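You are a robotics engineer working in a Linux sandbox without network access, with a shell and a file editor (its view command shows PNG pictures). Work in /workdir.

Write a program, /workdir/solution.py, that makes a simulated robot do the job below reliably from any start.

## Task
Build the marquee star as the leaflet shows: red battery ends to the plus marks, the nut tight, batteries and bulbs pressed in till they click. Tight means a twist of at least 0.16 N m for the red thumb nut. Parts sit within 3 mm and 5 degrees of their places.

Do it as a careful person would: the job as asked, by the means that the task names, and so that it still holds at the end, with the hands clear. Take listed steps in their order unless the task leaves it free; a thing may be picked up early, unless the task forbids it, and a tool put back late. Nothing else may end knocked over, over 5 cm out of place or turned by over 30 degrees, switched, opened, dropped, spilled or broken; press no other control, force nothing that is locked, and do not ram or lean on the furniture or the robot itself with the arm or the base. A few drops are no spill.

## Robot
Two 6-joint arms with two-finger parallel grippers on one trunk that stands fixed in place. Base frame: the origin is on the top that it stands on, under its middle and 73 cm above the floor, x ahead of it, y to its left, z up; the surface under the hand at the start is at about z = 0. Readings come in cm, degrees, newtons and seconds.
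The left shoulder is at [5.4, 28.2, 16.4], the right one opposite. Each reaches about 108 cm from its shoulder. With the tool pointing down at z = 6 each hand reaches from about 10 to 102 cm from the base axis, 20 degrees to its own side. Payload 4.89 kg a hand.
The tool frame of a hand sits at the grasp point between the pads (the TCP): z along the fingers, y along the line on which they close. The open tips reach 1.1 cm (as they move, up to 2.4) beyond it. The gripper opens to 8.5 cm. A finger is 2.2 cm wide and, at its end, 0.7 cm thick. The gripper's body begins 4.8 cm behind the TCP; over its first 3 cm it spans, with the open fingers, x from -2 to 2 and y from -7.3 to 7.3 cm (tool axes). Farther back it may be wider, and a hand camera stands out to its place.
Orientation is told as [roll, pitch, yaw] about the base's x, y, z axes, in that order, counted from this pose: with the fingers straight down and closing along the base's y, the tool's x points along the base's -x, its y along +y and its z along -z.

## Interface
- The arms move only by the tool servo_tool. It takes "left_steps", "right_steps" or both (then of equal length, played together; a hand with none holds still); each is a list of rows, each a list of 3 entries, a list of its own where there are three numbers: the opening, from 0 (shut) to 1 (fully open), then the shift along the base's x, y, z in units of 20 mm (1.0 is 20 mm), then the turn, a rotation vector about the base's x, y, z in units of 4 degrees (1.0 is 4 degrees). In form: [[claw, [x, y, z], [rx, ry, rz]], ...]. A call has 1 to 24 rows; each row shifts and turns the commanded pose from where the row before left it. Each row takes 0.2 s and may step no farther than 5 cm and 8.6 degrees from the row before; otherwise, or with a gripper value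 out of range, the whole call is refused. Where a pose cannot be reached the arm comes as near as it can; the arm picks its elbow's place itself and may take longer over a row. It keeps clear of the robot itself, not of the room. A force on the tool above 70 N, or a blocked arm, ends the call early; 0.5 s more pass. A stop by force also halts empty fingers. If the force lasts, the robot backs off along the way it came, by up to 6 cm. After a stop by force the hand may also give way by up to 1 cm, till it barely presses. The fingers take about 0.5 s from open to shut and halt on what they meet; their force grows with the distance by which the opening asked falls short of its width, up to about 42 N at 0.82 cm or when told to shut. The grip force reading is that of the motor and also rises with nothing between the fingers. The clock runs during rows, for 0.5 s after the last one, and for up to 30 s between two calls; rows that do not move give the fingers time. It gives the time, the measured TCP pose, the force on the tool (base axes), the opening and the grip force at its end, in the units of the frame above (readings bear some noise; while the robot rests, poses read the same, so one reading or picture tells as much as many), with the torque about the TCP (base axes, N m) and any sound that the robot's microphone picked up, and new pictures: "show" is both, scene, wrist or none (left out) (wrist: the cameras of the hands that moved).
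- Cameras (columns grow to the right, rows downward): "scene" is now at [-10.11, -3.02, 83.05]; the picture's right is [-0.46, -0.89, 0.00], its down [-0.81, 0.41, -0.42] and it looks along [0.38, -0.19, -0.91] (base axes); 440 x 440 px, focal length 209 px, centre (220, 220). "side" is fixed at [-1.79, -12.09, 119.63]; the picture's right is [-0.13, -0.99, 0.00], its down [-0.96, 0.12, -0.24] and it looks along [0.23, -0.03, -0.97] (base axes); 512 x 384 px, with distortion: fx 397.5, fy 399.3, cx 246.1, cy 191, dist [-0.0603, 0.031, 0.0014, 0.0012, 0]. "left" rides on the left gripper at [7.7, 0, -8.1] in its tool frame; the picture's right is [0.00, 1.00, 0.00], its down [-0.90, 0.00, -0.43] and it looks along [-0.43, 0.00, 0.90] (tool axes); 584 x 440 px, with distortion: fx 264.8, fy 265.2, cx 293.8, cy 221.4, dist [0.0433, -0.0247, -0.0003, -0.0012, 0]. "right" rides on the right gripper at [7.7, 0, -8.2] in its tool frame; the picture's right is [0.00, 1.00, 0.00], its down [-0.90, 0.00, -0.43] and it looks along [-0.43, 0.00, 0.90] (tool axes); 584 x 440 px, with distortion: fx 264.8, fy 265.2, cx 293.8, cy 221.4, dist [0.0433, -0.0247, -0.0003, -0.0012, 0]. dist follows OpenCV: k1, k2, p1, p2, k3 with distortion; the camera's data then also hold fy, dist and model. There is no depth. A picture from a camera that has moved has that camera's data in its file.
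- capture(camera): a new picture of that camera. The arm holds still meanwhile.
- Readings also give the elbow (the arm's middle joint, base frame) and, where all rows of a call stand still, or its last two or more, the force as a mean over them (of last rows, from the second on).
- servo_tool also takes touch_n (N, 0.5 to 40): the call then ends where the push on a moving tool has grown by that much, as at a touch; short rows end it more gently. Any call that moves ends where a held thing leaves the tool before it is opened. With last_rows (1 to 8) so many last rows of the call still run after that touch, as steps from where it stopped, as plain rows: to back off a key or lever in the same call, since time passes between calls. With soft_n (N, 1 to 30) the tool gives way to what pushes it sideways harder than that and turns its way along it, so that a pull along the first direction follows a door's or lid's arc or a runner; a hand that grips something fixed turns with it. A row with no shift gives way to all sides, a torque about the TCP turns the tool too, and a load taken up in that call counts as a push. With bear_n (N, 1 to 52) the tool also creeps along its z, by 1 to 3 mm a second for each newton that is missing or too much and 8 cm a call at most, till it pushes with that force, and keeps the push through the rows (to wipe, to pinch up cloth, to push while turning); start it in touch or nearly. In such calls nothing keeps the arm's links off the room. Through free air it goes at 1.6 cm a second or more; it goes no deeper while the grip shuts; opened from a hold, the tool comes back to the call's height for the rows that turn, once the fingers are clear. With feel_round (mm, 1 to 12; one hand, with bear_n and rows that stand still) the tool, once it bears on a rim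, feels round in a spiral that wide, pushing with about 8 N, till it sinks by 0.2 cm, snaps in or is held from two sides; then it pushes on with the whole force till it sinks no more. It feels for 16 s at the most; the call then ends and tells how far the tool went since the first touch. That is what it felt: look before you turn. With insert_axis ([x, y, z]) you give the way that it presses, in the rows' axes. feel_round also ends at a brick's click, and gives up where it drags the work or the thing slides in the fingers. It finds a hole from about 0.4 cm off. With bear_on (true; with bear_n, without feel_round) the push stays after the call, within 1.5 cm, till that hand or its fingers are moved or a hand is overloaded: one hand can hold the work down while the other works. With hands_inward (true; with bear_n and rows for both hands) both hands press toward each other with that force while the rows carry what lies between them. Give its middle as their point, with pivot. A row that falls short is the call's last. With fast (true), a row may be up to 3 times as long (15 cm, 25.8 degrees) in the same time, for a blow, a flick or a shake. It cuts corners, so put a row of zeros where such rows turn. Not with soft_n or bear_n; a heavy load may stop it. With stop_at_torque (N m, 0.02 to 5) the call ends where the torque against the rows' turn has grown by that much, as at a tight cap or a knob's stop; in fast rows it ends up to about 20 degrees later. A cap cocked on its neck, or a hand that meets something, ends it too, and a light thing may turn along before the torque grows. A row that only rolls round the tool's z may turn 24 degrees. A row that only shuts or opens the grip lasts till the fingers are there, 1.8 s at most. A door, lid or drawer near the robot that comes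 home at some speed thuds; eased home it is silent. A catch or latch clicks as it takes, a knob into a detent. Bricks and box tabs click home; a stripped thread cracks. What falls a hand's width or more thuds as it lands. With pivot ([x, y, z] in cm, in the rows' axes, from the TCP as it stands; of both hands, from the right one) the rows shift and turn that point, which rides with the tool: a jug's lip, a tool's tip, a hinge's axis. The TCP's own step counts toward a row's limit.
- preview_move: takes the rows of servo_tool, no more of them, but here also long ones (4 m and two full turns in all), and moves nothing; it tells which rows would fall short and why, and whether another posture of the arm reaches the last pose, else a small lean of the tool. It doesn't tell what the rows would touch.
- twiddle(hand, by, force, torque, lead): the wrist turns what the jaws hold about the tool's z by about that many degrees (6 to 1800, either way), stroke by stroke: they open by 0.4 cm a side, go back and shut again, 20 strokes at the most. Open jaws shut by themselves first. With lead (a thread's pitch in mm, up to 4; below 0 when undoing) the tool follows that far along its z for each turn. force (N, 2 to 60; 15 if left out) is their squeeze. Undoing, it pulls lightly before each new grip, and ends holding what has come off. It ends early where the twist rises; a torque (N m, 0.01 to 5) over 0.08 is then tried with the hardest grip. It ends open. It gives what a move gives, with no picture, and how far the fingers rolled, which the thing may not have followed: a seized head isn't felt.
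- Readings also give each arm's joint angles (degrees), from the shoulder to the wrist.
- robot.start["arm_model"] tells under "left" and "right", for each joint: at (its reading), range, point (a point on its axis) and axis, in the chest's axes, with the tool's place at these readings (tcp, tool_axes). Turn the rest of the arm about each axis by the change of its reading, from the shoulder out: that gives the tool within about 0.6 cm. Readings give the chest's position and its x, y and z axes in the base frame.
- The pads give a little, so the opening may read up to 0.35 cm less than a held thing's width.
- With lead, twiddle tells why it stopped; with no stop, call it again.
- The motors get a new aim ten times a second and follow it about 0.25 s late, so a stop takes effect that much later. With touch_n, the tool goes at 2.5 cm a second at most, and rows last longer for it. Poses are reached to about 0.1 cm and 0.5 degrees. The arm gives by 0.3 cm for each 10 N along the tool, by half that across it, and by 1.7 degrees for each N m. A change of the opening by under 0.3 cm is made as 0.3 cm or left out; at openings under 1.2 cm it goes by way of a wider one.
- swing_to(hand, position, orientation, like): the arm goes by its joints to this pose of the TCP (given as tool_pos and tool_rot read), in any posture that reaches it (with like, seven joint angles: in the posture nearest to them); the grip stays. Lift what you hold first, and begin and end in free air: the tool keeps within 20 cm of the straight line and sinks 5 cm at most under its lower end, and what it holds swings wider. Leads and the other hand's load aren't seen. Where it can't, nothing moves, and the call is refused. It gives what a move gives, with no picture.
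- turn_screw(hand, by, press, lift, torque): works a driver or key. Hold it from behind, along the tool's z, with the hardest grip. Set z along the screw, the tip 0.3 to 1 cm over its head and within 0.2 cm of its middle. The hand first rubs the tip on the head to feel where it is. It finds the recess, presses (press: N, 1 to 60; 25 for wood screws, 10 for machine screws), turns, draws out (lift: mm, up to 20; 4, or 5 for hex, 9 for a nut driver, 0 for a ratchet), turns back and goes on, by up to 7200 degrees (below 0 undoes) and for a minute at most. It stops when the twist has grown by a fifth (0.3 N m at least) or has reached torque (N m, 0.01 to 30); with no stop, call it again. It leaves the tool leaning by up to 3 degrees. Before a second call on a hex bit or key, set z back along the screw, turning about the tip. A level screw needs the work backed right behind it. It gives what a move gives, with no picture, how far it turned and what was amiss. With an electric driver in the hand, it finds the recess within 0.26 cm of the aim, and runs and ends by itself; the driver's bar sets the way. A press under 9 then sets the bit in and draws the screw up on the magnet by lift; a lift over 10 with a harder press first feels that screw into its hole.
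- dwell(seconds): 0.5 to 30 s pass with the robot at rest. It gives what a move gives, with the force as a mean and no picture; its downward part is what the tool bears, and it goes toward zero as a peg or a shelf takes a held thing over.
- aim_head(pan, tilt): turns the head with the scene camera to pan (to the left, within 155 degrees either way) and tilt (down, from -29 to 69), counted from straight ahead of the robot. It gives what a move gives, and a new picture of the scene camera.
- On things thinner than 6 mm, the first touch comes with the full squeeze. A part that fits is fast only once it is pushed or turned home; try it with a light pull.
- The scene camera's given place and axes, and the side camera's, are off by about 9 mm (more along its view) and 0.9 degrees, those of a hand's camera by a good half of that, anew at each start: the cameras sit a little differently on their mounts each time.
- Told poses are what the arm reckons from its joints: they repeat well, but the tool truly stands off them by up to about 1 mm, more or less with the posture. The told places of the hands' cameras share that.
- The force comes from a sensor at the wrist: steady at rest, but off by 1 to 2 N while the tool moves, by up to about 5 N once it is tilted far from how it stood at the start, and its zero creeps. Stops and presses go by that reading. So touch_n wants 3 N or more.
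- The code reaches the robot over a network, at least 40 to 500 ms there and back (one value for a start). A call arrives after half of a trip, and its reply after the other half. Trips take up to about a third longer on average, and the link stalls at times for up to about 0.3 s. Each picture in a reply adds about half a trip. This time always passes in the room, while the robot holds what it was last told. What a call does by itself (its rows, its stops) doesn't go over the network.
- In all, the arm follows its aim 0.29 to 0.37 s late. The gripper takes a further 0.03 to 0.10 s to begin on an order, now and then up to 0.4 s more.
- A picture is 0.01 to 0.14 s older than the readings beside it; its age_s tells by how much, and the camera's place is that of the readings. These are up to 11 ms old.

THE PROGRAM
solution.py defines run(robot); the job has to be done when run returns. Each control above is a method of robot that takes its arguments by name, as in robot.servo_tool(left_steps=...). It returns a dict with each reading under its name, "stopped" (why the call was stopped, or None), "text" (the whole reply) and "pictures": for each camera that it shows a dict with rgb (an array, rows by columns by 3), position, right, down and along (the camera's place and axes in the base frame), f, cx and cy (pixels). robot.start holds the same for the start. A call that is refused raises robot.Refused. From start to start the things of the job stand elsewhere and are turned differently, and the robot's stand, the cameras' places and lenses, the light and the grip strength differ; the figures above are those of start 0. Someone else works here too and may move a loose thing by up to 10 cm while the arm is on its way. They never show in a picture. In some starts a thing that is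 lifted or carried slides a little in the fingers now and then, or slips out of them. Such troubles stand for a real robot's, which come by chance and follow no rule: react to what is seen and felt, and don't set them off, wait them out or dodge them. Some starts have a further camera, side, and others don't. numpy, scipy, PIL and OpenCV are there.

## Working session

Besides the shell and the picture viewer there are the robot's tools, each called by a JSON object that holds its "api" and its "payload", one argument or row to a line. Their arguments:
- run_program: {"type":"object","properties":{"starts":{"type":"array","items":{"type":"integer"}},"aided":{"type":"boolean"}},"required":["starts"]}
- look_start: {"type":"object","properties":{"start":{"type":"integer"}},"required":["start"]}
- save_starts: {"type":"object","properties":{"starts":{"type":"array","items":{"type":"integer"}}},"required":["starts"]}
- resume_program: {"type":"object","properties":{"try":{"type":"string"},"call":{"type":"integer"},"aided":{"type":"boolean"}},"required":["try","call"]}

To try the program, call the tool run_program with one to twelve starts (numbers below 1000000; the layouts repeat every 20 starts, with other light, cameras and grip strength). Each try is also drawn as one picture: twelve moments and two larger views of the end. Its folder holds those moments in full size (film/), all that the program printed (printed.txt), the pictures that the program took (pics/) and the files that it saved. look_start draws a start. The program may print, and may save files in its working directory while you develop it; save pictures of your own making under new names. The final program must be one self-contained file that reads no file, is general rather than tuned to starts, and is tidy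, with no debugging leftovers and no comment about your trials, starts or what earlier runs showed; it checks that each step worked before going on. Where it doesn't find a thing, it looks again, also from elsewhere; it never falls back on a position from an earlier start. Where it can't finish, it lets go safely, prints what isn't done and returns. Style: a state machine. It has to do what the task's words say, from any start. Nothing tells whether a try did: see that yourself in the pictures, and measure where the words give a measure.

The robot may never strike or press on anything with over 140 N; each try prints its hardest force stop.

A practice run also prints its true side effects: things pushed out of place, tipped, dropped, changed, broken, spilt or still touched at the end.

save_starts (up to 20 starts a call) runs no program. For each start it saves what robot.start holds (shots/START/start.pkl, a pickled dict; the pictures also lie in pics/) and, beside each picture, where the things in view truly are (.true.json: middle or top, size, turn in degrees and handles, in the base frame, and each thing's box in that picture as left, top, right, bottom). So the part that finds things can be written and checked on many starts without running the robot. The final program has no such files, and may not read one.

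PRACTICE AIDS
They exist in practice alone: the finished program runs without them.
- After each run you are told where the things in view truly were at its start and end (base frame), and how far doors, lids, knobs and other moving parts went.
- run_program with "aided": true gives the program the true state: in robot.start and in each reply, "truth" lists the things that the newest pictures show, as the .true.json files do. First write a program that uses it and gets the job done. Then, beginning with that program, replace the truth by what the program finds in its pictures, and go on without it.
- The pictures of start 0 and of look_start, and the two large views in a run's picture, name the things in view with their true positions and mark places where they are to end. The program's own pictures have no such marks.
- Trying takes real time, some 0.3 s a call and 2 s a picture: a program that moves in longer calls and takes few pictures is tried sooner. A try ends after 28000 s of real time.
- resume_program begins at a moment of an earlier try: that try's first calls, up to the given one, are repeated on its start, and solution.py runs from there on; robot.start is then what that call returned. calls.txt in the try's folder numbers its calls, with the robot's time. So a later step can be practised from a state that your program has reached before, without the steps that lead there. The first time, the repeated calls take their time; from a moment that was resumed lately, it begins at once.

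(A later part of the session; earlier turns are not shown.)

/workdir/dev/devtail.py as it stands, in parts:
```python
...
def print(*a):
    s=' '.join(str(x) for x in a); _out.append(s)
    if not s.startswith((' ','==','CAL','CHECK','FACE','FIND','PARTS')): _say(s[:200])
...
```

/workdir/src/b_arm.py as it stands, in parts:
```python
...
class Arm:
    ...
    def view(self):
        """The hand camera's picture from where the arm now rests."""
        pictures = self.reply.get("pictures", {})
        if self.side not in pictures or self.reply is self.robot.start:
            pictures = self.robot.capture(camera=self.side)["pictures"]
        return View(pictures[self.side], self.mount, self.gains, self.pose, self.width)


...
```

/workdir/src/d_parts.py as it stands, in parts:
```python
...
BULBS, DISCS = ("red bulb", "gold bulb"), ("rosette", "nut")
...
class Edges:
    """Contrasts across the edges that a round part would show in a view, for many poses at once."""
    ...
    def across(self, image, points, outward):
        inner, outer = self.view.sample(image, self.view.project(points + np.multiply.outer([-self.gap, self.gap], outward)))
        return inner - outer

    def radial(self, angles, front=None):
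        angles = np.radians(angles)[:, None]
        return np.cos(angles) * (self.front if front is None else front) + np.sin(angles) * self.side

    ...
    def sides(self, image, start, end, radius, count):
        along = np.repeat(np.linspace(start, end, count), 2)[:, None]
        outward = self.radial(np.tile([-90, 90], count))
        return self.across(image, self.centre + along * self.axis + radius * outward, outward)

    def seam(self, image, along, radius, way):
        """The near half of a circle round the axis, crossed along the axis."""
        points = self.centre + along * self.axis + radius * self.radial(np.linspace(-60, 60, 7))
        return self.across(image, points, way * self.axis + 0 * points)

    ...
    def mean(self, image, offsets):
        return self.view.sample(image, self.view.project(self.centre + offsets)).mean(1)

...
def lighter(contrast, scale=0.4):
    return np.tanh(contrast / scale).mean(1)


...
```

```bash
cd /workdir && cat dev/devtail.py dev/common.py dev/t20.py dev/show.sh build.sh resume.sh dev/edit.py dev/resume.py; ls runs; nproc
```

```text
# ---- development logging
import pickle, time, traceback
np.set_printoptions(suppress=True, precision=2, linewidth=170)
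_out=[]; _say=print
def print(*a):
    s=' '.join(str(x) for x in a); _out.append(s)
    if not s.startswith((' ','==','CAL','CHECK','FACE','FIND','PARTS')): _say(s[:200])
LOG=[]; TAG=['']; ROB=[None]
class Logged:
    def __init__(s,r):
        s._r=r; s.start=r.start; s.Refused=r.Refused; s.n=0; s.truth=r.start.get('truth'); s.t=0; ROB[0]=s
    def __getattr__(s,name):
        f=getattr(s._r,name)
        def call(**kw):
            try: rep=f(**kw)
            except s.Refused as e:
                print('    REFUSED',name,str(e)[:200]); raise
            s.n+=1
            light={k:v for k,v in rep.items() if k!='pictures'}
            light['pictures']={c:{a:b for a,b in p.items() if a!='rgb'} for c,p in rep.get('pictures',{}).items()}
            LOG.append((s.n,TAG[0],name,kw,light))
            s.t=rep.get('t',s.t)
            if rep.get('truth'): s.truth=rep['truth']
            extra=[l for l in rep['text'].split('\n') if not l.startswith(('left_','right_','chest','head','t:','stops so','left joints','right joints','every row'))]
            side='right' if 'right_steps' in kw else 'left'
            opts={k:v for k,v in kw.items() if k in('touch_n','bear_n','feel_round','stop_at_torque')}
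            if name=='preview_move':
                if extra: print(f'    [{s.n}] no:',' | '.join(extra)[:110])
            elif extra or opts or (name=='servo_tool' and len(kw[side+'_steps'])==1):
                print(f'    [{s.n} {s.t}]',opts or name[:7],rep.get(side+'_tool_pos'),'F',rep.get(side+'_wrist_force'),'w',rep.get(side+'_grip_width'),' | '.join(extra)[:300].replace("the force on the tool changed by as much as was asked; the commanded pose now lies on the row's line, as far along as the tool got",'touch'))
            return rep
        return call
def rep(a,tag=''): print(f'  {tag} [{a.robot.n}]',a.pose.p,a.reading('tool_rot'),'F',a.reading('wrist_force'),'M',a.reading('moment'),'w',a.width,a.reading('gripper_force'))
NAMES={'keeper':'battery keeper','battery':'teal battery','nut':'red thumb nut','rosette':'glitter rosette','red bulb':'red bulb','gold bulb':'gold bulb','face':'star face'}
def truth_of(p):
    T=[t for t in ROB[0].truth or [] if t['name']==NAMES[p.kind]]
    if not T: return ''
    c=p.at(-1.2) if p.kind in BULBS else p.centre
    t=min(T,key=lambda t:norm(c-t['centre']))
    return f"true {t['centre']} err {c-t['centre']} tilt {t.get('tilt')} yaw {t['yaw']} z {t.get('foot_top_z')}"
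def _wrap_state(name):
    f=getattr(Job,name)
    def g(self):
        TAG[0]=f"{self.step.name if self.step else ''}:{name}"
        if name!='next_step': print(f'== {TAG[0]} [{ROB[0].n} {ROB[0].t}]')
        r=f(self)
        if name=='locate' and self.step.kind!='face' and r is State.TAKE: p=self.step.part; print('  part',p.centre,p.axis,round(p.score,2),truth_of(p))
        if name=='check': print('  goal',self.step.goal.centre,truth_of(self.step.goal))
        return r
    setattr(Job,name,g)
for _s in State:
    if _s is not State.END: _wrap_state(_s.name.lower())
_lih=Worker.look_in_hand
def look_in_hand(self,view):
    b=self.held; _lih(self,view); h=self.held; p=h.carried(self.arm.pose)
    print(f'  inhand [{ROB[0].n}]',h.centre,h.axis,'moved',h.centre-b.centre,round(angle_between(h.axis,b.axis),1),'s',round(h.score,2),'lean,yaw',norm(lean_and_yaw(self.arm.pose.R)[0]).round(),lean_and_yaw(self.arm.pose.R)[1].round(),truth_of(p))
    LOG.append((ROB[0].n,'inhand','note',{'before':(b.kind,b.centre,b.axis),'after':(h.centre,h.axis,h.score)},{'pictures':{}}))
Worker.look_in_hand=look_in_hand
PROBE=True
def TORQUE_PROBE(step):
    if not (PROBE and step.fast): return
    a=step.arm; a.grip(0.0); rep(a,'probe0'); y0=lean_and_yaw(a.pose.R)[1]
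    a.follow([Pose(a.aim.p,rotation(-k*0.5*UP)@a.aim.R) for k in range(1,13)],stop_at_torque=0.17); rep(a,'probe1')
    a.grip(a.width+1.0)
RESUME=None; STATES={}; STOP_AFTER=None
def _dump(job):
    P=lambda L:[(p.kind,p.centre,p.axis,p.score) for p in L]
    STATES[ROB[0].n]=dict(model=ROB[0].start['arm_model'],left=len(job.steps),active=job.active,
        arms={s:(a.mount,a.gains,tuple(a.aim),a.aim_weight,a.opening) for s,a in job.arms.items()},
        benches={s:((w.bench.tray.origin,w.bench.tray.yaw),(w.bench.star.origin,w.bench.star.yaw),P(w.bench.loose),P(w.bench.fitted),w.bench.face_on) for s,w in job.workers.items()})
_ns=Job.next_step
def next_step(self):
    _dump(self); print(f'== next [{ROB[0].n}]')
    if STOP_AFTER and self.step and self.step.name==STOP_AFTER: return State.END
    return _ns(self)
Job.next_step=next_step
def _restore(job):
    d=RESUME; job.steps=job.steps[len(job.steps)-d['left']:]; job.active=d['active']
    for s,(m,g,aim,w,o) in d['arms'].items(): a=job.arms[s]; a.mount,a.gains,a.aim,a.aim_weight,a.opening=m,g,Pose(*aim),w,o
    t,st,lo,fi,fo=d['benches']['left']
    b=Bench(Frame(*t)); b.star=Frame(*st); b.loose=[Part(*p) for p in lo]; b.fitted=[Part(*p) for p in fi]; b.face_on=fo; job.bench=b
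    for s in d['benches']: job.workers[s]=Worker(job.arms[s],b)
    job.find_tray=lambda: State.NEXT_STEP
def run(robot):
    robot=Logged(robot); t0=time.time()
    if RESUME: robot.start=dict(robot.start,arm_model=RESUME['model']); robot.n=RESUME['n']
    job=Job(robot)
    if RESUME: _restore(job)
    try: job.run()
    except Exception: _say(traceback.format_exc()[-600:])
    open('log.txt','w').write('\n'.join(_out)+'\n')
    pickle.dump(STATES,open('states.pkl','wb')); pickle.dump(LOG,open('log.pkl','wb'))
    if 'left' in job.workers:
        T=job.workers['left'].bench.tray
        pickle.dump({s:(a.mount,a.gains) for s,a in job.arms.items()}|{'tray':(T.origin,T.yaw)},open('cal.pkl','wb'))
    print('real',round(time.time()-t0),'sim',robot.t,'calls',robot.n,'left',[s.name for s in job.steps][:1],len(job.steps))
import sys; sys.path.insert(0,'/workdir/dev')
from data import *
G=load_src(*sorted(os.listdir('/workdir/src')))
globals().update({k:v for k,v in G.items() if not k.startswith('__') and k!='run'})
np.set_printoptions(suppress=True,precision=2,linewidth=170)
def outline_pts(p,v):
    e=Edges(v,p.centre[None],p.axis[None],0); pts=[]
    def circ(al,r): return (e.centre+al*e.axis+r*e.radial(np.arange(0,360,12)))[0]
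    if p.kind in BULBS:
        pts=[(e.centre+1.12*e.radial(np.arange(0,360,10),np.cross(e.sight,e.side)))[0],circ(-1.09,.86),circ(-1.59,.86),circ(-3.58,.45)]
    elif p.kind=='battery': pts=[circ(a,.7) for a in(-2.45,1.0,2.45)]
    elif p.kind=='nut': pts=[circ(.65,1.23),circ(-.3,1.23),circ(.65,.28)]
    elif p.kind=='rosette': pts=[circ(.3,2.12),circ(-.3,2.12),circ(.45,.335)]
    elif p.kind=='keeper':
        l=unit(np.cross(UP,p.axis)); t=p.centre+.2*np.cross(p.axis,l)
        c=[t+a*2.9*p.axis+b*.9*l for a,b in((1,1),(1,-1),(-1,-1),(-1,1),(1,1))]
        pts=[line(a,b,.2) for a,b in zip(c,c[1:])]+[t+.48*(np.cos(a)*l+np.sin(a)*p.axis)[None] for a in np.arange(20)*np.pi/10]
    return np.vstack(pts)
def crop(v,centre,half=70,z=3,parts=(),pts=(),g=1.25):
    u=v.project(centre).round().astype(int); im=cv2.copyMakeBorder(bgr(v.rgb,g),300,300,300,300,0)
    u=np.clip(u,-200,[780,640])
    im=cv2.resize(im[u[1]+300-half:u[1]+300+half,u[0]+300-half:u[0]+300+half],None,fx=z,fy=z,interpolation=cv2.INTER_CUBIC)
    cols=[(0,255,0),(255,255,0),(255,0,255)]
    for k,P in enumerate([outline_pts(p,v) for p in parts]+list(pts)):
        for q in (v.project(P)-u+half+.5)*z-.5: cv2.circle(im,tuple(int(round(x)) for x in q),1,cols[k%3],-1)
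    return im
def inhand(run):
    """(view, before, after)"""
    V,cal=shots(run,G); log=pickle.load(open(f'/workdir/runs/{run}/log.pkl','rb')); out=[]
    for n,tag,name,kw,r in log:
        if tag=='inhand':
            v=[v for v in V if v.n<=n][-1]; k=kw['before'][0]
            out.append((v,Part(*kw['before']),Part(k,*kw['after'])))
    return out
class FakeRobot:
    class Refused(Exception): pass
    def __init__(s,start): s.start=start
    def preview_move(s,**k): return {'text':'every row is in reach'}
def restore(run,n=None,side='left',at=None):
    S=pickle.load(open(f'/workdir/runs/{run}/states.pkl','rb')); d=S[max(k for k in S if n is None or k<=n)]
    log=pickle.load(open(f'/workdir/runs/{run}/log.pkl','rb'))
    r=[r for m,t,nm,kw,r in log if 'left_tool_pos' in r and (n is None or m<=n)][-1]
    arm=Arm(FakeRobot(dict(r,arm_model=d['model'])),side); arm.mount,arm.gains=d['arms'][side][:2]
    t,st,lo,fi,fo=d['benches'][side]
    b=Bench(Frame(*t)); b.star=Frame(*st); b.loose=[Part(*p) for p in lo]; b.fitted=[Part(*p) for p in fi]; b.face_on=fo
    w=Worker(arm,b); step=leaflet()[-d['left']]; step.begin(w)
    return w,step
NAMES={'keeper':'battery keeper','battery':'teal battery','nut':'red thumb nut','rosette':'glitter rosette','red bulb':'red bulb','gold bulb':'gold bulb','face':'star face'}
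def truth_near(v,p):
    T=[t for t in v.truth or [] if t['name']==NAMES[p.kind]]
    c=p.at(-1.2) if p.kind in BULBS else p.centre
    return min(T,key=lambda t:norm(c-t['centre'])) if T else None
def first_looks(runs):
    """first in-hand look after each take: (run, view, expected, fitted)"""
    out=[]
    for run in runs:
        log=pickle.load(open(f'/workdir/runs/{run}/log.pkl','rb')); takes=[n for n,tag,*_ in log if tag.endswith(':take')]; last=None
        for v,b,a in inhand(run):
            t=max(n for n in takes if n<v.n)
            if t!=last: out.append((run,v,b,a))
            last=t
    return out
from common import *
import time
RUNS=['014_start%d'%i for i in (0,1,4,5,9)]+['013_start13']
if not os.path.exists('/tmp/inhand.pkl'):
    out=[]
    for run in RUNS:
        V,_=shots(run,G); log=pickle.load(open(f'/workdir/runs/{run}/log.pkl','rb'))
        # told-minus-true offset near the star from the checks of bulbs
        for r,v,b,a in first_looks([run]):
            if run=='014_start1' and v.n>560: continue
            t=truth_near(v,b.carried(v.tool))
            out.append(dict(run=run,n=v.n,pic=dict(rgb=v.rgb,position=v.eye,right=v.axes[:,0],down=v.axes[:,1],along=v.axes[:,2],f=v.focal[0],fy=v.focal[1],cx=v.middle[0],cy=v.middle[1],dist=v.dist),tool=tuple(v.tool),b=(b.kind,b.centre,b.axis),t=t,w=v.width))
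    pickle.dump(out,open('/tmp/inhand.pkl','wb'))
D=pickle.load(open('/tmp/inhand.pkl','rb'))
for d in D: d['v']=View(d['pic'],np.zeros(6),np.ones(3),Pose(*d['tool']),d['w']); d['p']=Part(*d['b']).carried(d['v'].tool)
if __name__=='__main__':
    ims=[]
    for d in [d for d in D if d['p'].kind in BULBS][::9][:6]:
        v=d['v']; ims.append(crop(v,d['p'].at(-1.3),55,4,g=1.8))
    sheet(ims,3); print(len(D))
#!/bin/bash
# show.sh RUN from-pattern N
grep -v 'no: ' /workdir/runs/$1/log.txt | sed -e 's/stopped in row [0-9]* ([a-z]* hand): //; s/; the commanded pose.*//; s/the [a-z]* tool went since the first touch/went/; s/it sank and bears again, or is held from two sides/sank|held/' -e "s/{'touch_n': [0-9.]*}/feel/; s/{'bear_n': 8, 'feel_round': 4}/round/; s/servo_t/grip/" | grep -m1 -A${3:-20} -- "$2" | cut -c1-${4:-200}
#!/bin/bash
cd /workdir
if [ "$1" = final ]; then cat src/*.py > solution.py; else cat src/*.py dev/devtail.py $2 > solution.py; fi
python -m py_compile solution.py && (python -m pyflakes solution.py 2>/dev/null | head)
#!/bin/bash
# usage: resume.sh RUN CALL [stop after step]
cd /workdir
python - "$@" <<'P'
import pickle,sys,base64
S=pickle.load(open(f'runs/{sys.argv[1]}/states.pkl','rb')); n=int(sys.argv[2]); d=S[n]; d['n']=n
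open('dev/resume.py','w').write(f"\nimport base64\nRESUME=pickle.loads(base64.b64decode({base64.b64encode(pickle.dumps(d))!r}))\nSTOP_AFTER={sys.argv[3] if len(sys.argv)>3 else None!r}\n")
P
./build.sh dev dev/resume.py
def sub(f,a,b,n=1):
    f=f if '/' in f else [x for x in __import__('glob').glob('/workdir/src/*.py') if x.split('/')[-1].startswith(f+'_')][0]
    s=open(f).read(); assert s.count(a)>=1,(f,a); assert n==0 or s.count(a)==1,('many',f,a); open(f,'w').write(s.replace(a,b))

def between(f,a,b,new):
    import glob
    f=[x for x in glob.glob('/workdir/src/*.py') if x.split('/')[-1].startswith(f+'_')][0]
    s=open(f).read(); i=s.index(a); j=s.index(b,i) if b else len(s); open(f,'w').write(s[:i]+new+s[j:])

import base64
RESUME=pickle.loads(base64.b64decode(b'gASVtRIAAAAAAAB9lCiMBW1vZGVslH2UKIwEbGVmdJR9lCiMAmF0lF2UKEfAMqZmZmZmZkfAJGuFHrhR7EcAAAAAAAAAAEdAWUeuFHrhSEdAVruFHrhR7EdAVn64UeuFH0fAMoeuFHrhSGWMBXJhbmdllF2UKF2UKEfAZUAAAAAAAEdAZUAAAAAAAGVdlChHwFfAAAAAAABHQFwAAAAAAABlXZQoRwAAAAAAAAAARwAAAAAAAAAAZV2UKEdAAAAAAAAAAEdAZIAAAAAAAGVdlChHwFCAAAAAAABHQHEQAAAAAABlXZQoR8BlQAAAAAAAR0BlQAAAAAAAZV2UKEfAZeAAAAAAAEdAZeAAAAAAAGVljAVwb2ludJRdlChdlChHQBgAAAAAAABHQEUAAAAAAABHAAAAAAAAAABlXZQoR0Ak0euFHrhSR0A864UeuFHsRwAAAAAAAAAAZV2UKEdAJNHrhR64UkdAPOuFHrhR7EcAAAAAAAAAAGVdlChHv+1wo9cKPXFHQEN3Cj1wo9dHQETqPXCj1wplXZQoR0BCHCj1wo9cR0BJuuFHrhR7R0BEmuFHrhR7ZV2UKEdARCPXCj1wpEdAQ7cKPXCj10dARJrhR64Ue2VdlChHQEjhR64UeuFHQEVQo9cKPXFHQD84UeuFHrhlZYwEYXhpc5RdlChdlChHAAAAAAAAAABHAAAAAAAAAABHv/AAAAAAAABlXZQoR7/Ud5prULDyRz/uUeuFHrhSRwAAAAAAAAAAZV2UKEcAAAAAAAAAAEcAAAAAAAAAAEcAAAAAAAAAAGVdlChHv9R3mmtQsPJHP+5R64UeuFJHAAAAAAAAAABlXZQoRz/Ud5prULDyR7/uUeuFHrhSRwAAAAAAAAAAZV2UKEc/7lHrhR64Ukc/1Heaa1Cw8kc/Q6kqMFUyYWVdlChHv0OpKjBVMmFHPxo24uscQy1HP/AAAAAAAABlZYwGc2xpZGVzlF2UKImJiYmJiYlljAN0Y3CUXZQoR0BI4o9cKPXDR0BFT1wo9cKPR0AxAo9cKPXDZYwJdG9vbF9heGVzlF2UKF2UKEe/8AAAAAAAAEe/YGJN0vGp/Ee/Q6kqMFUyYWVdlChHv2BiTdLxqfxHP/AAAAAAAABHvxo24uscQy1lXZQoRz9DqSowVTJhR78aNuLrHEMtR7/wAAAAAAAAZWV1jAVyaWdodJR9lChoBV2UKEdALzhR64UeuEdAKFwo9cKPXEcAAAAAAAAAAEdAVL64UeuFH0dAV864UeuFH0dAVoKPXCj1w0dALvrhR64Ue2VoB12UKF2UKEfAZUAAAAAAAEdAZUAAAAAAAGVdlChHwFfAAAAAAABHQFwAAAAAAABlXZQoRwAAAAAAAAAARwAAAAAAAAAAZV2UKEdAAAAAAAAAAEdAZIAAAAAAAGVdlChHwFCAAAAAAABHQHEQAAAAAABlXZQoR8BlQAAAAAAAR0BlQAAAAAAAZV2UKEfAZeAAAAAAAEdAZeAAAAAAAGVlaBBdlChdlChHQBgAAAAAAABHwEUAAAAAAABHAAAAAAAAAABlXZQoR0ACUeuFHrhSR8A8tcKPXCj2RwAAAAAAAAAAZV2UKEdAAlHrhR6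4UkfAPLXCj1wo9kcAAAAAAAAAAGVdlChHQCzmZmZmZmZHwEN0euFHrhRHQETGZmZmZmZlXZQoR0BKBmZmZmZmR8A8aPXCj1wpR0BDAo9cKPXDZV2UKEdASFCj1wo9cUfAMC4UeuFHrkdAQwKPXCj1w2VdlChHQE0j1wo9cKRHwCr64UeuFHtHQDwHrhR64UhlZWgZXZQoXZQoRwAAAAAAAAAARwAAAAAAAAAARz/wAAAAAAAAZV2UKEe/0TjvNNahYkc/7tG3F1jiGUcAAAAAAAAAAGVdlChHAAAAAAAAAABHAAAAAAAAAABHAAAAAAAAAABlXZQoR7/ROO801qFiRz/u0bcXWOIZRwAAAAAAAAAAZV2UKEc/0TjvNNahYke/7tG3F1jiGUcAAAAAAAAAAGVdlChHv+7RtxdY4hlHv9E47zTWoWJHv1IFvAGjbi9lXZQoRz9TqSowVTJhR78zqSowVTJhR7/wAAAAAAAAZWVoIl2UKImJiYmJiYllaCRdlChHQE0lHrhR64VHwCr64UeuFHtHQCuj1wo9cKRlaCZdlChdlChHv/AAAAAAAABHv2BiTdLxqfxHv1OpKjBVMmFlXZQoR79gYk3S8an8Rz/wAAAAAAAAR786NuLrHEMtZV2UKEc/U6kqMFUyYUe/M6kqMFUyYUe/8AAAAAAAAGVldXWMBGxlZnSUSwuMBmFjdGl2ZZRoTIwEYXJtc5R9lChoTCiMFm51bXB5Ll9jb3JlLm11bHRpYXJyYXmUjAxfcmVjb25zdHJ1Y3SUk5SMBW51bXB5lIwHbmRhcnJheZSTlEsAhZRDAWKUh5RSlChLAUsGhZRoU4wFZHR5cGWUk5SMAmY4lImIh5RSlChLA4wBPJROTk5K/////0r/////SwB0lGKJQzARRITh4sWFP9qasgvhndU/pMFJNyW5zb+lw1BtT1NZv0Hbj7HLfNi/xPG8RYU/x7+UdJRiaFJoVUsAhZRoV4eUUpQoSwFLA4WUaFyMAmY0lImIh5RSlChLA2hgTk5OSv////9K/////0sAdJRiiUMM6nuAP8Egez+/GoI/lHSUYmhSaFVLAIWUaFeHlFKUKEsBSwOFlGhfiUMY593PAFwkQUCq9GhJ/g49wECSYoRp1C1AlHSUYmhSaFVLAIWUaFeHlFKUKEsBSwNLA4aUaF+JQ0jJVAFh+CXmv0AGG5oIneY/li/5sE3Mwr/dgYxpxx/mP1TrPXUzpOY/aHrdId62wj/PSUejeYbKP6vAiL0eZja/9Ia37itO77+UdJRihpRLBUdAEAAAAAAAAHSUjAVyaWdodJQoaFJoVUsAhZRoV4eUUpQoSwFLBoWUaF+JQzDeux6hnQ/Qv34Pl/hk4uW/FYro54ejhb9UlYsj+MLAv8BffTNMn7a/cVfqKR8v1z+UdJRiaFJoVUsAhZRoV4eUUpQoSwFLA4WUaGqJQwxttoE/ygB8PzNfgD+UdJRiaFJoVUsAhZRoV4eUUpQoSwFLA4WUaF+JQxiuR+F6FP5CQFK4HoXrATjAuB6F61FAVUCUdJRiaFJoVUsAhZRoV4eUUpQoSwFLA0sDhpRoX4lDSGeR9oBc6tW/QRpUoG0IQD/7bCp8vRDuP7rrKshIdz0/87aKp///7z/XZtnz0GM3v4m+zoa9EO6/xHVKCNesMz+dMpgwXerVv5R0lGKGlEsER0AMzMzMzMzMdJR1jAdiZW5jaGVzlH2UKGhMKGhSaFVLAIWUaFeHlFKUKEsBSwOFlGhfiUMYNqewTAChQEBKehVe1ds1wOI1c1sEUa6/lHSUYmhQjAZzY2FsYXKUk5RoXIwCZjiUiYiHlFKUKEsDaGBOTk5K/////0r/////SwB0lGJDCAAIoGE4ZL8/lIaUUpSGlGhSaFVLAIWUaFeHlFKUKEsBSwOFlGhfiUMYQPhwBeyqQEBuCrwNkbM1wAAAAAAAAAAAlHSUYmigaKNDCKsaYJt2+cg/lIaUUpSGlF2UKCiMCWdvbGQgYnVsYpRoUmhVSwCFlGhXh5RSlChLAUsDhZRoX4lDGNPcrpxyWEZAb+rO5/BRH0DfXAnvJMr/P5R0lGJoUmhVSwCFlGhXh5RSlChLAUsDhZRoX4lDGOZb7rElKe0/YDcPubd9178YQKyU1OXHP5R0lGJooGhcjAJmNJSJiIeUUpQoSwNoYE5OTkr/////Sv////9LAHSUYkMESOgKP5SGlFKUdJQoaLRoUmhVSwCFlGhXh5RSlChLAUsDhZRoX4lDGFsKyqfAMz5ACIvKLXHtNUBKvYr3mNrxP5R0lGJoUmhVSwCFlGhXh5RSlChLAUsDhZRoX4lDGAqhw6bL0eE/OH+GnQYs6j8ACSKxRovCv5R0lGJooGjDQwSzEDE/lIaUUpR0lCi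MCHJlZCBidWxilGhSaFVLAIWUaFeHlFKUKEsBSwOFlGhfiUMYNMb87AppQUC4qybISpaRv4FqBaY4gABAlHSUYmhSaFVLAIWUaFeHlFKUKEsBSwOFlGhfiUMYGsAWujwR5j/9mmfEivLlP/lAJhPXwc0/lHSUYmigaMNDBF8EJT+UhpRSlHSUKGjZaFJoVUsAhZRoV4eUUpQoSwFLA4WUaF+JQxiCWYI9pmRHQInXN/Jk4zVA7CmcxL8z8j+UdJRiaFJoVUsAhZRoV4eUUpQoSwFLA4WUaF+JQxjeXnrtcCztP49LZUzz89Y/ehDZZCCsyT+UdJRiaKBow0METf9SP5SGlFKUdJQoaNloUmhVSwCFlGhXh5RSlChLAUsDhZRoX4lDGHy6sQQd5klAVDS2OhNnLUArzDPVLFIAQJR0lGJoUmhVSwCFlGhXh5RSlChLAUsDhZRoX4lDGN0j33828+e/WONs0Uj147+1/gNa+NzMP5R0lGJooGjDQwQ7/Tg/lIaUUpR0lCho2WhSaFVLAIWUaFeHlFKUKEsBSwOFlGhfiUMYkxSuxfTlO0AI/U/6U8YFwJO+cQAGowBAlHSUYmhSaFVLAIWUaFeHlFKUKEsBSwOFlGhfiUMYd1R3/UBr7T+Sw8HVsVPVv2/NGgEWx8o/lHSUYmigaMNDBECEOD+UhpRSlHSUKIwDbnV0lGhSaFVLAIWUaFeHlFKUKEsBSwOFlGhfiUMYDCB8qYEPSEA0aPUk2fXxP8h9XKgF7fk/lHSUYmhSaFVLAIWUaFeHlFKUKEsBSwOFlGhfiUMYcwpnZmkarD8PpZOb9OC1P9ml+O+h1e8/lHSUYmigaMNDBGUYXj+UhpRSlHSUKGi0aFJoVUsAhZRoV4eUUpQoSwFLA4WUaF+JQxiUFSyTjooyQHRydtvXJBFAvDD7Lxgz8j+UdJRiaFJoVUsAhZRoV4eUUpQoSwFLA4WUaF+JQxhJbc5ccUfEvx8979dJye6/q0MdNQxtzD+UdJRiaKBow0MEaWUUP5SGlFKUdJQoaLRoUmhVSwCFlGhXh5RSlChLAUsDhZRoX4lDGHvrPN6oeDdAGpUdagPsNUCdJd6uNLjyP5R0lGJoUmhVSwCFlGhXh5RSlChLAUsDhZRoX4lDGEPs4utkgm8/tXtvsPTL7z8LhQQWQcu8v5R0lGJooGjDQwSMijY/lIaUUpR0lCho2WhSaFVLAIWUaFeHlFKUKEsBSwOFlGhfiUMYvb1NZE8COEBHBFRAf38kQCVqU0aXBgBAlHSUYmhSaFVLAIWUaFeHlFKUKEsBSwOFlGhfiUMYrwaTBqWM7T8N121nXrTVPyYXbEPl/8Y/lHSUYmigaMNDBPkJHD+UhpRSlHSUKGi0aFJoVUsAhZRoV4eUUpQoSwFLA4WUaF+JQxhpxXEqxi1EQAxyYy8/aCtA35pwmByF/z+UdJRiaFJoVUsAhZRoV4eUUpQoSwFLA4WUaF+JQxgyWYUJyu7Uv2ofdPISfu0/+mplBlS6yj+UdJRiaKBow0ME/GcNP5SGlFKUdJRlXZQoKIwHYmF0dGVyeZRoUmhVSwCFlGhXh5RSlChLAUsDhZRoX4lDGHJB+X6TXz9AVie3DnrcNcDNzMzMzMwAQJR0lGJoUmhVSwCFlGhXh5RSlChLAUsDhZRoX4lDGB0MgerjpXM/+6BB3+f/778AAAAAAAAAAJR0lGJHAAAAAAAAAAB0lChqbAEAAGhSaFVLAIWUaFeHlFKUKEsBSwOFlGhfiUMYPxpduWuyQUAW/UQLXuc1wM3MzMzMzABAlHSUYmhSaFVLAIWUaFeHlFKUKEsBSwOFlGhfiUMYJhWLqbWoWz+VW/oC/f/vvwAAAAAAAAAAlHSUYkcAAAAAAAAAAHSUKIwGa2VlcGVylGhSaFVLAIWUaFeHlFKUKEsBSwOFlGhfiUMYGhv1K8inQEARJYliz/o1wD0K16NwPQhAlHSUYmhSaFVLAIWUaFeHlFKUKEsBSwOFlGhfiUMYfBjOL+3/7z9x7uCQg1lxPwAAAAAAAAAAlHSUYkcAAAAAAAAAAHSUKIwHcm9zZXR0ZZRoUmhVSwCFlGhXh5RSlChLAUsDhZRoX4lDGED4cAXsqkBAbgq8DZGzNcDMzMzMzMwVQJR0lGJoUmhVSwCFlGhXh5RSlChLAUsDhZRoX4lDGAAAAAAAAAAAAAAAAAAAAAD////////vP5R0lGJHAAAAAAAAAAB0lGWIdJRofChoUmhVSwCFlGhXh5RSlChLAUsDhZRoX4lDGHZ8TR9OjEBAYe77x0w3NsBUUVRDEyGhP5R0lGJooGijQwivJPZYnrTBP5SGlFKUhpRom2inhpRdlF2UiHSUdYwBbpRLk3Uu'))
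STOP_AFTER='red bulb 3'
002_start1
003_start0
004_start0
005_start0
006_start8
007_start8
008_start8
009_start0
009_start1
009_start11
009_start13
009_start15
009_start18
009_start2
009_start3
009_start5
009_start6
009_start7
009_start8
010_start1
011_start1
011_start13
011_start2
011_start6
012_start13
012_start2
012_start6
013_start13
014_start0
014_start1
014_start2
014_start4
014_start5
014_start9
2
```

```bash
cd /workdir && cat dev/data.py && time python dev/t20.py
```

```text
import pickle, json, glob, os, sys, cv2, numpy as np
def load_src(*names):
    g={}
    exec(''.join(open(f'/workdir/src/{n}').read() for n in names),g)
    return g
def shots(run,G,cal=None):
    """list of (tag, n, View, truth)"""
    d=f'/workdir/runs/{run}'
    log=pickle.load(open(d+'/log.pkl','rb'))
    cal=cal or pickle.load(open(d+'/cal.pkl','rb'))
    out=[]
    files={}
    for f in sorted(glob.glob(d+'/pics/*.json')):
        j=json.load(open(f))
        if 'position' in j: files.setdefault((f[:-5].split('_')[-1],)+tuple(np.round(j['position'],1)),[]).append(f[:-5]+'.png')
    for n,tag,name,kw,r in log:
        for c,p in r['pictures'].items():
            if c not in cal: continue
            cands=[(np.linalg.norm(np.array(k[1:])-p['position']),abs(int(os.path.basename(f)[:3])-n),f) for k,fs in files.items() if k[0]==c for f in fs]
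            f=min(cands,key=lambda t:(t[0]>0.12,t[1]))[2]
            p=dict(p); p['rgb']=cv2.imread(f)[:,:,::-1].copy()
            pose=G['Pose'](np.array(r[c+'_tool_pos']),G['Rotation'].from_euler('xyz',r[c+'_tool_rot'],degrees=True).as_matrix()@G['FINGERS_DOWN'])
            v=G['View'](p,cal[c][0],cal[c][1],pose,r[c+'_grip_width']); v.tag=tag; v.n=n; v.truth=r.get('truth'); v.side=c; v.file=f
            out.append(v)
    return out,cal
def sheet(ims,cols,out='/workdir/view/a.png'):
    ims=[i if i.ndim==3 else cv2.cvtColor(i,cv2.COLOR_GRAY2BGR) for i in ims]
    h=max(i.shape[0] for i in ims); w=max(i.shape[1] for i in ims)
    ims=[cv2.copyMakeBorder(i,0,h-i.shape[0],0,w-i.shape[1],0) for i in ims]
    while len(ims)%cols: ims.append(np.zeros_like(ims[0]))
    cv2.imwrite(out,np.vstack([np.hstack(ims[i:i+cols]) for i in range(0,len(ims),cols)]))
def bgr(rgb,g=1.25): return np.ascontiguousarray(np.clip(rgb[:,:,::-1]*g,0,255).astype('u1'))
RUNS=['009_start%d'%i for i in (0,1,2,3,5,6,7,8,11,13,15,18)]
90
real	0m1.001s
user	0m0.776s
sys	0m0.306s
```

View /workdir/view/a.png

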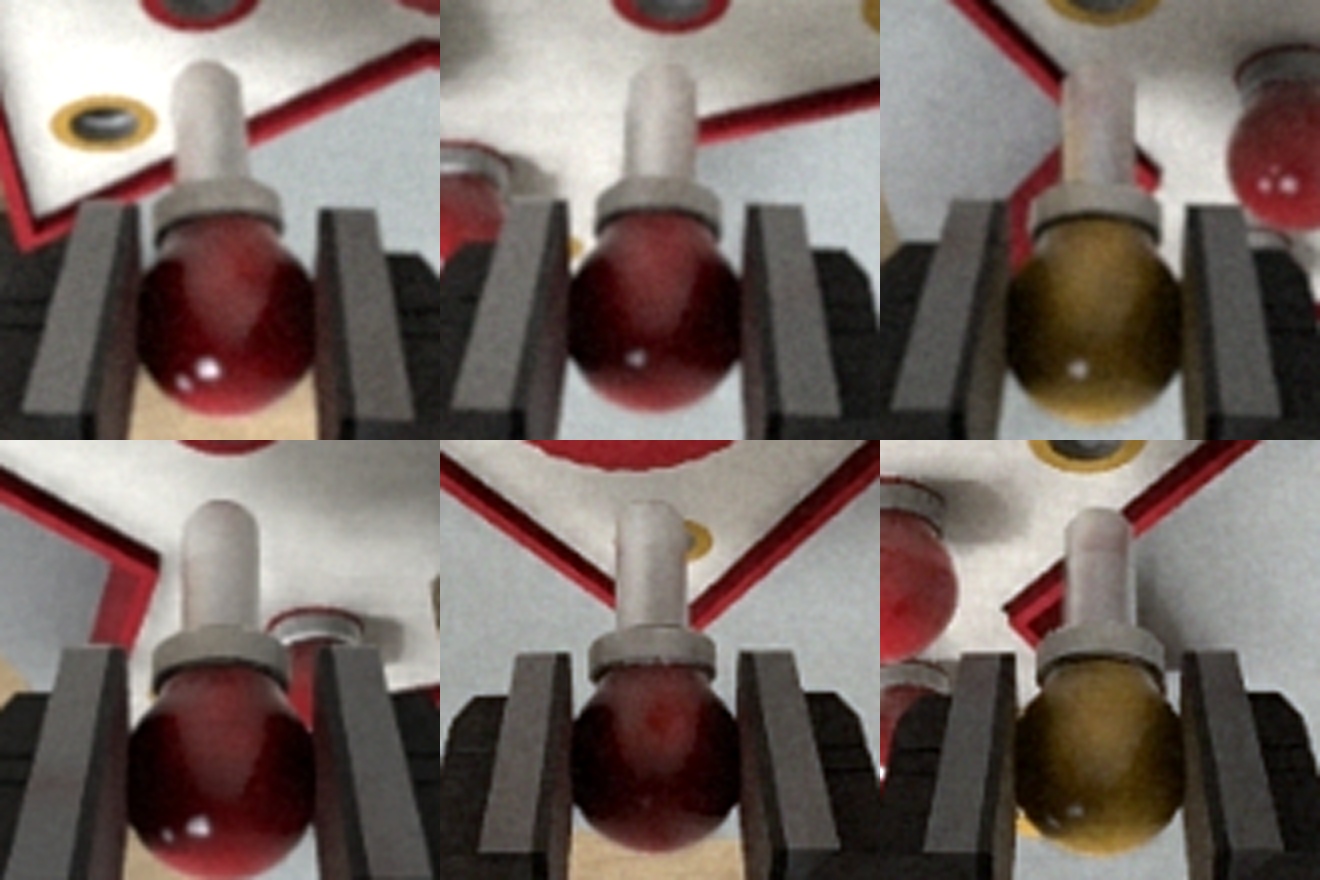

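```bash
cd /workdir && cat > dev/t21.py <<'E'
from t20 import *
B=[d for d in D if d['p'].kind in BULBS]
def sph(e,image,along,radius,angles):
    outward=e.radial(angles,np.cross(e.sight,e.side))
    return e.across(image,e.centre+along*e.axis+radius*outward,outward)
d=B[0]; e=Edges(d['v'],d['p'].centre[None],d['p'].axis[None],0)
print('cross(sight,side).axis',(np.cross(e.sight,e.side)*e.axis).sum())
def edge(c,scale=0.25): return np.tanh(np.abs(c).max(2)/scale).mean(1)
PAR=dict(g=1.115,c0=-1.09,c1=-1.59,cr=.86,sr=.485,tip=-3.13)
def terms(e,P=PAR):
    T=e.view.tones
    return dict(globe=edge(sph(e,T,0,P['g'],np.linspace(-50,50,11)),0.6),
      neck=lighter(e.seam(e.view.pale,P['c0'],P['cr'],1),0.8),
      collar=edge(e.sides(T,-1.2,-1.5,P['cr'],3),0.4),
      shoulder=edge(e.seam(T,P['c1'],P['cr'],-1),0.2),
      stem=edge(e.sides(T,-2.0,-3.1,P['sr'],7)),
      tip=edge(sph(e,T,P['tip'],P['sr'],np.linspace(120,240,9)),0.2))
def true_part(d):
    t=d['t']; p=d['p']
    return t
if __name__=='__main__':
    for d in B[:4]: print(d['t'])
    # profile of each term along axis / radius at the expected pose, for the runs without slides
    N=[d for d in B if d['run']!='014_start0']
    for key,term,vals in (('g','globe',np.arange(.95,1.3,.025)),('c0','neck',np.arange(-1.3,-.9,.025)),('c1','shoulder',np.arange(-1.8,-1.4,.025)),('tip','tip',np.arange(-3.4,-2.9,.025)),('sr','stem',np.arange(.35,.6,.025)),('cr','collar',np.arange(.7,1.,.025))):
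        pk=[]
        for d in N:
            e=Edges(d['v'],d['p'].centre[None],d['p'].axis[None],0)
            s=[terms(e,dict(PAR,**{key:x}))[term][0] for x in vals]; pk.append((vals[np.argmax(s)],max(s)))
        pk=np.array(pk); print(key,np.percentile(pk[:,0],[10,25,50,75,90]),np.percentile(pk[:,1],[0,10,50,90]))
E
python dev/t21.py
```

```text
cross(sight,side).axis 0.9322498854590384
{'name': 'red bulb', 'centre': [23.4, -30.1, 7.4], 'size': [2.3, 2.3, 4.7], 'yaw': 79.0, 'tilt': 1, 'foot_top_z': [5.1, 9.8]}
{'name': 'red bulb', 'centre': [29.8, -32.3, 7.5], 'size': [2.3, 2.3, 4.7], 'yaw': 75.0, 'tilt': 3, 'foot_top_z': [5.0, 9.9]}
{'name': 'red bulb', 'centre': [29.9, -32.3, 7.6], 'size': [2.3, 2.3, 4.7], 'yaw': 76.0, 'tilt': 2, 'foot_top_z': [5.2, 10.0]}
{'name': 'red bulb', 'centre': [23.7, -23.6, 7.5], 'size': [2.3, 2.3, 4.7], 'yaw': -91.0, 'tilt': 1, 'foot_top_z': [5.1, 9.9]}
g [1.05 1.1  1.15 1.18 1.2 ] [0.51 0.67 0.81 0.85]
c0 [-1.15 -1.1  -1.05 -1.   -0.95] [0.41 0.47 0.59 0.69]
c1 [-1.55 -1.53 -1.48 -1.43 -1.4 ] [0.36 0.43 0.62 0.74]
tip [-3.35 -3.3  -3.28 -3.18 -3.08] [0.18 0.23 0.63 0.81]
sr [0.43 0.43 0.5  0.53 0.58] [0.23 0.47 0.63 0.8 ]
cr [0.78 0.8  0.83 0.85 0.98] [0.51 0.63 0.77 0.87]
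```

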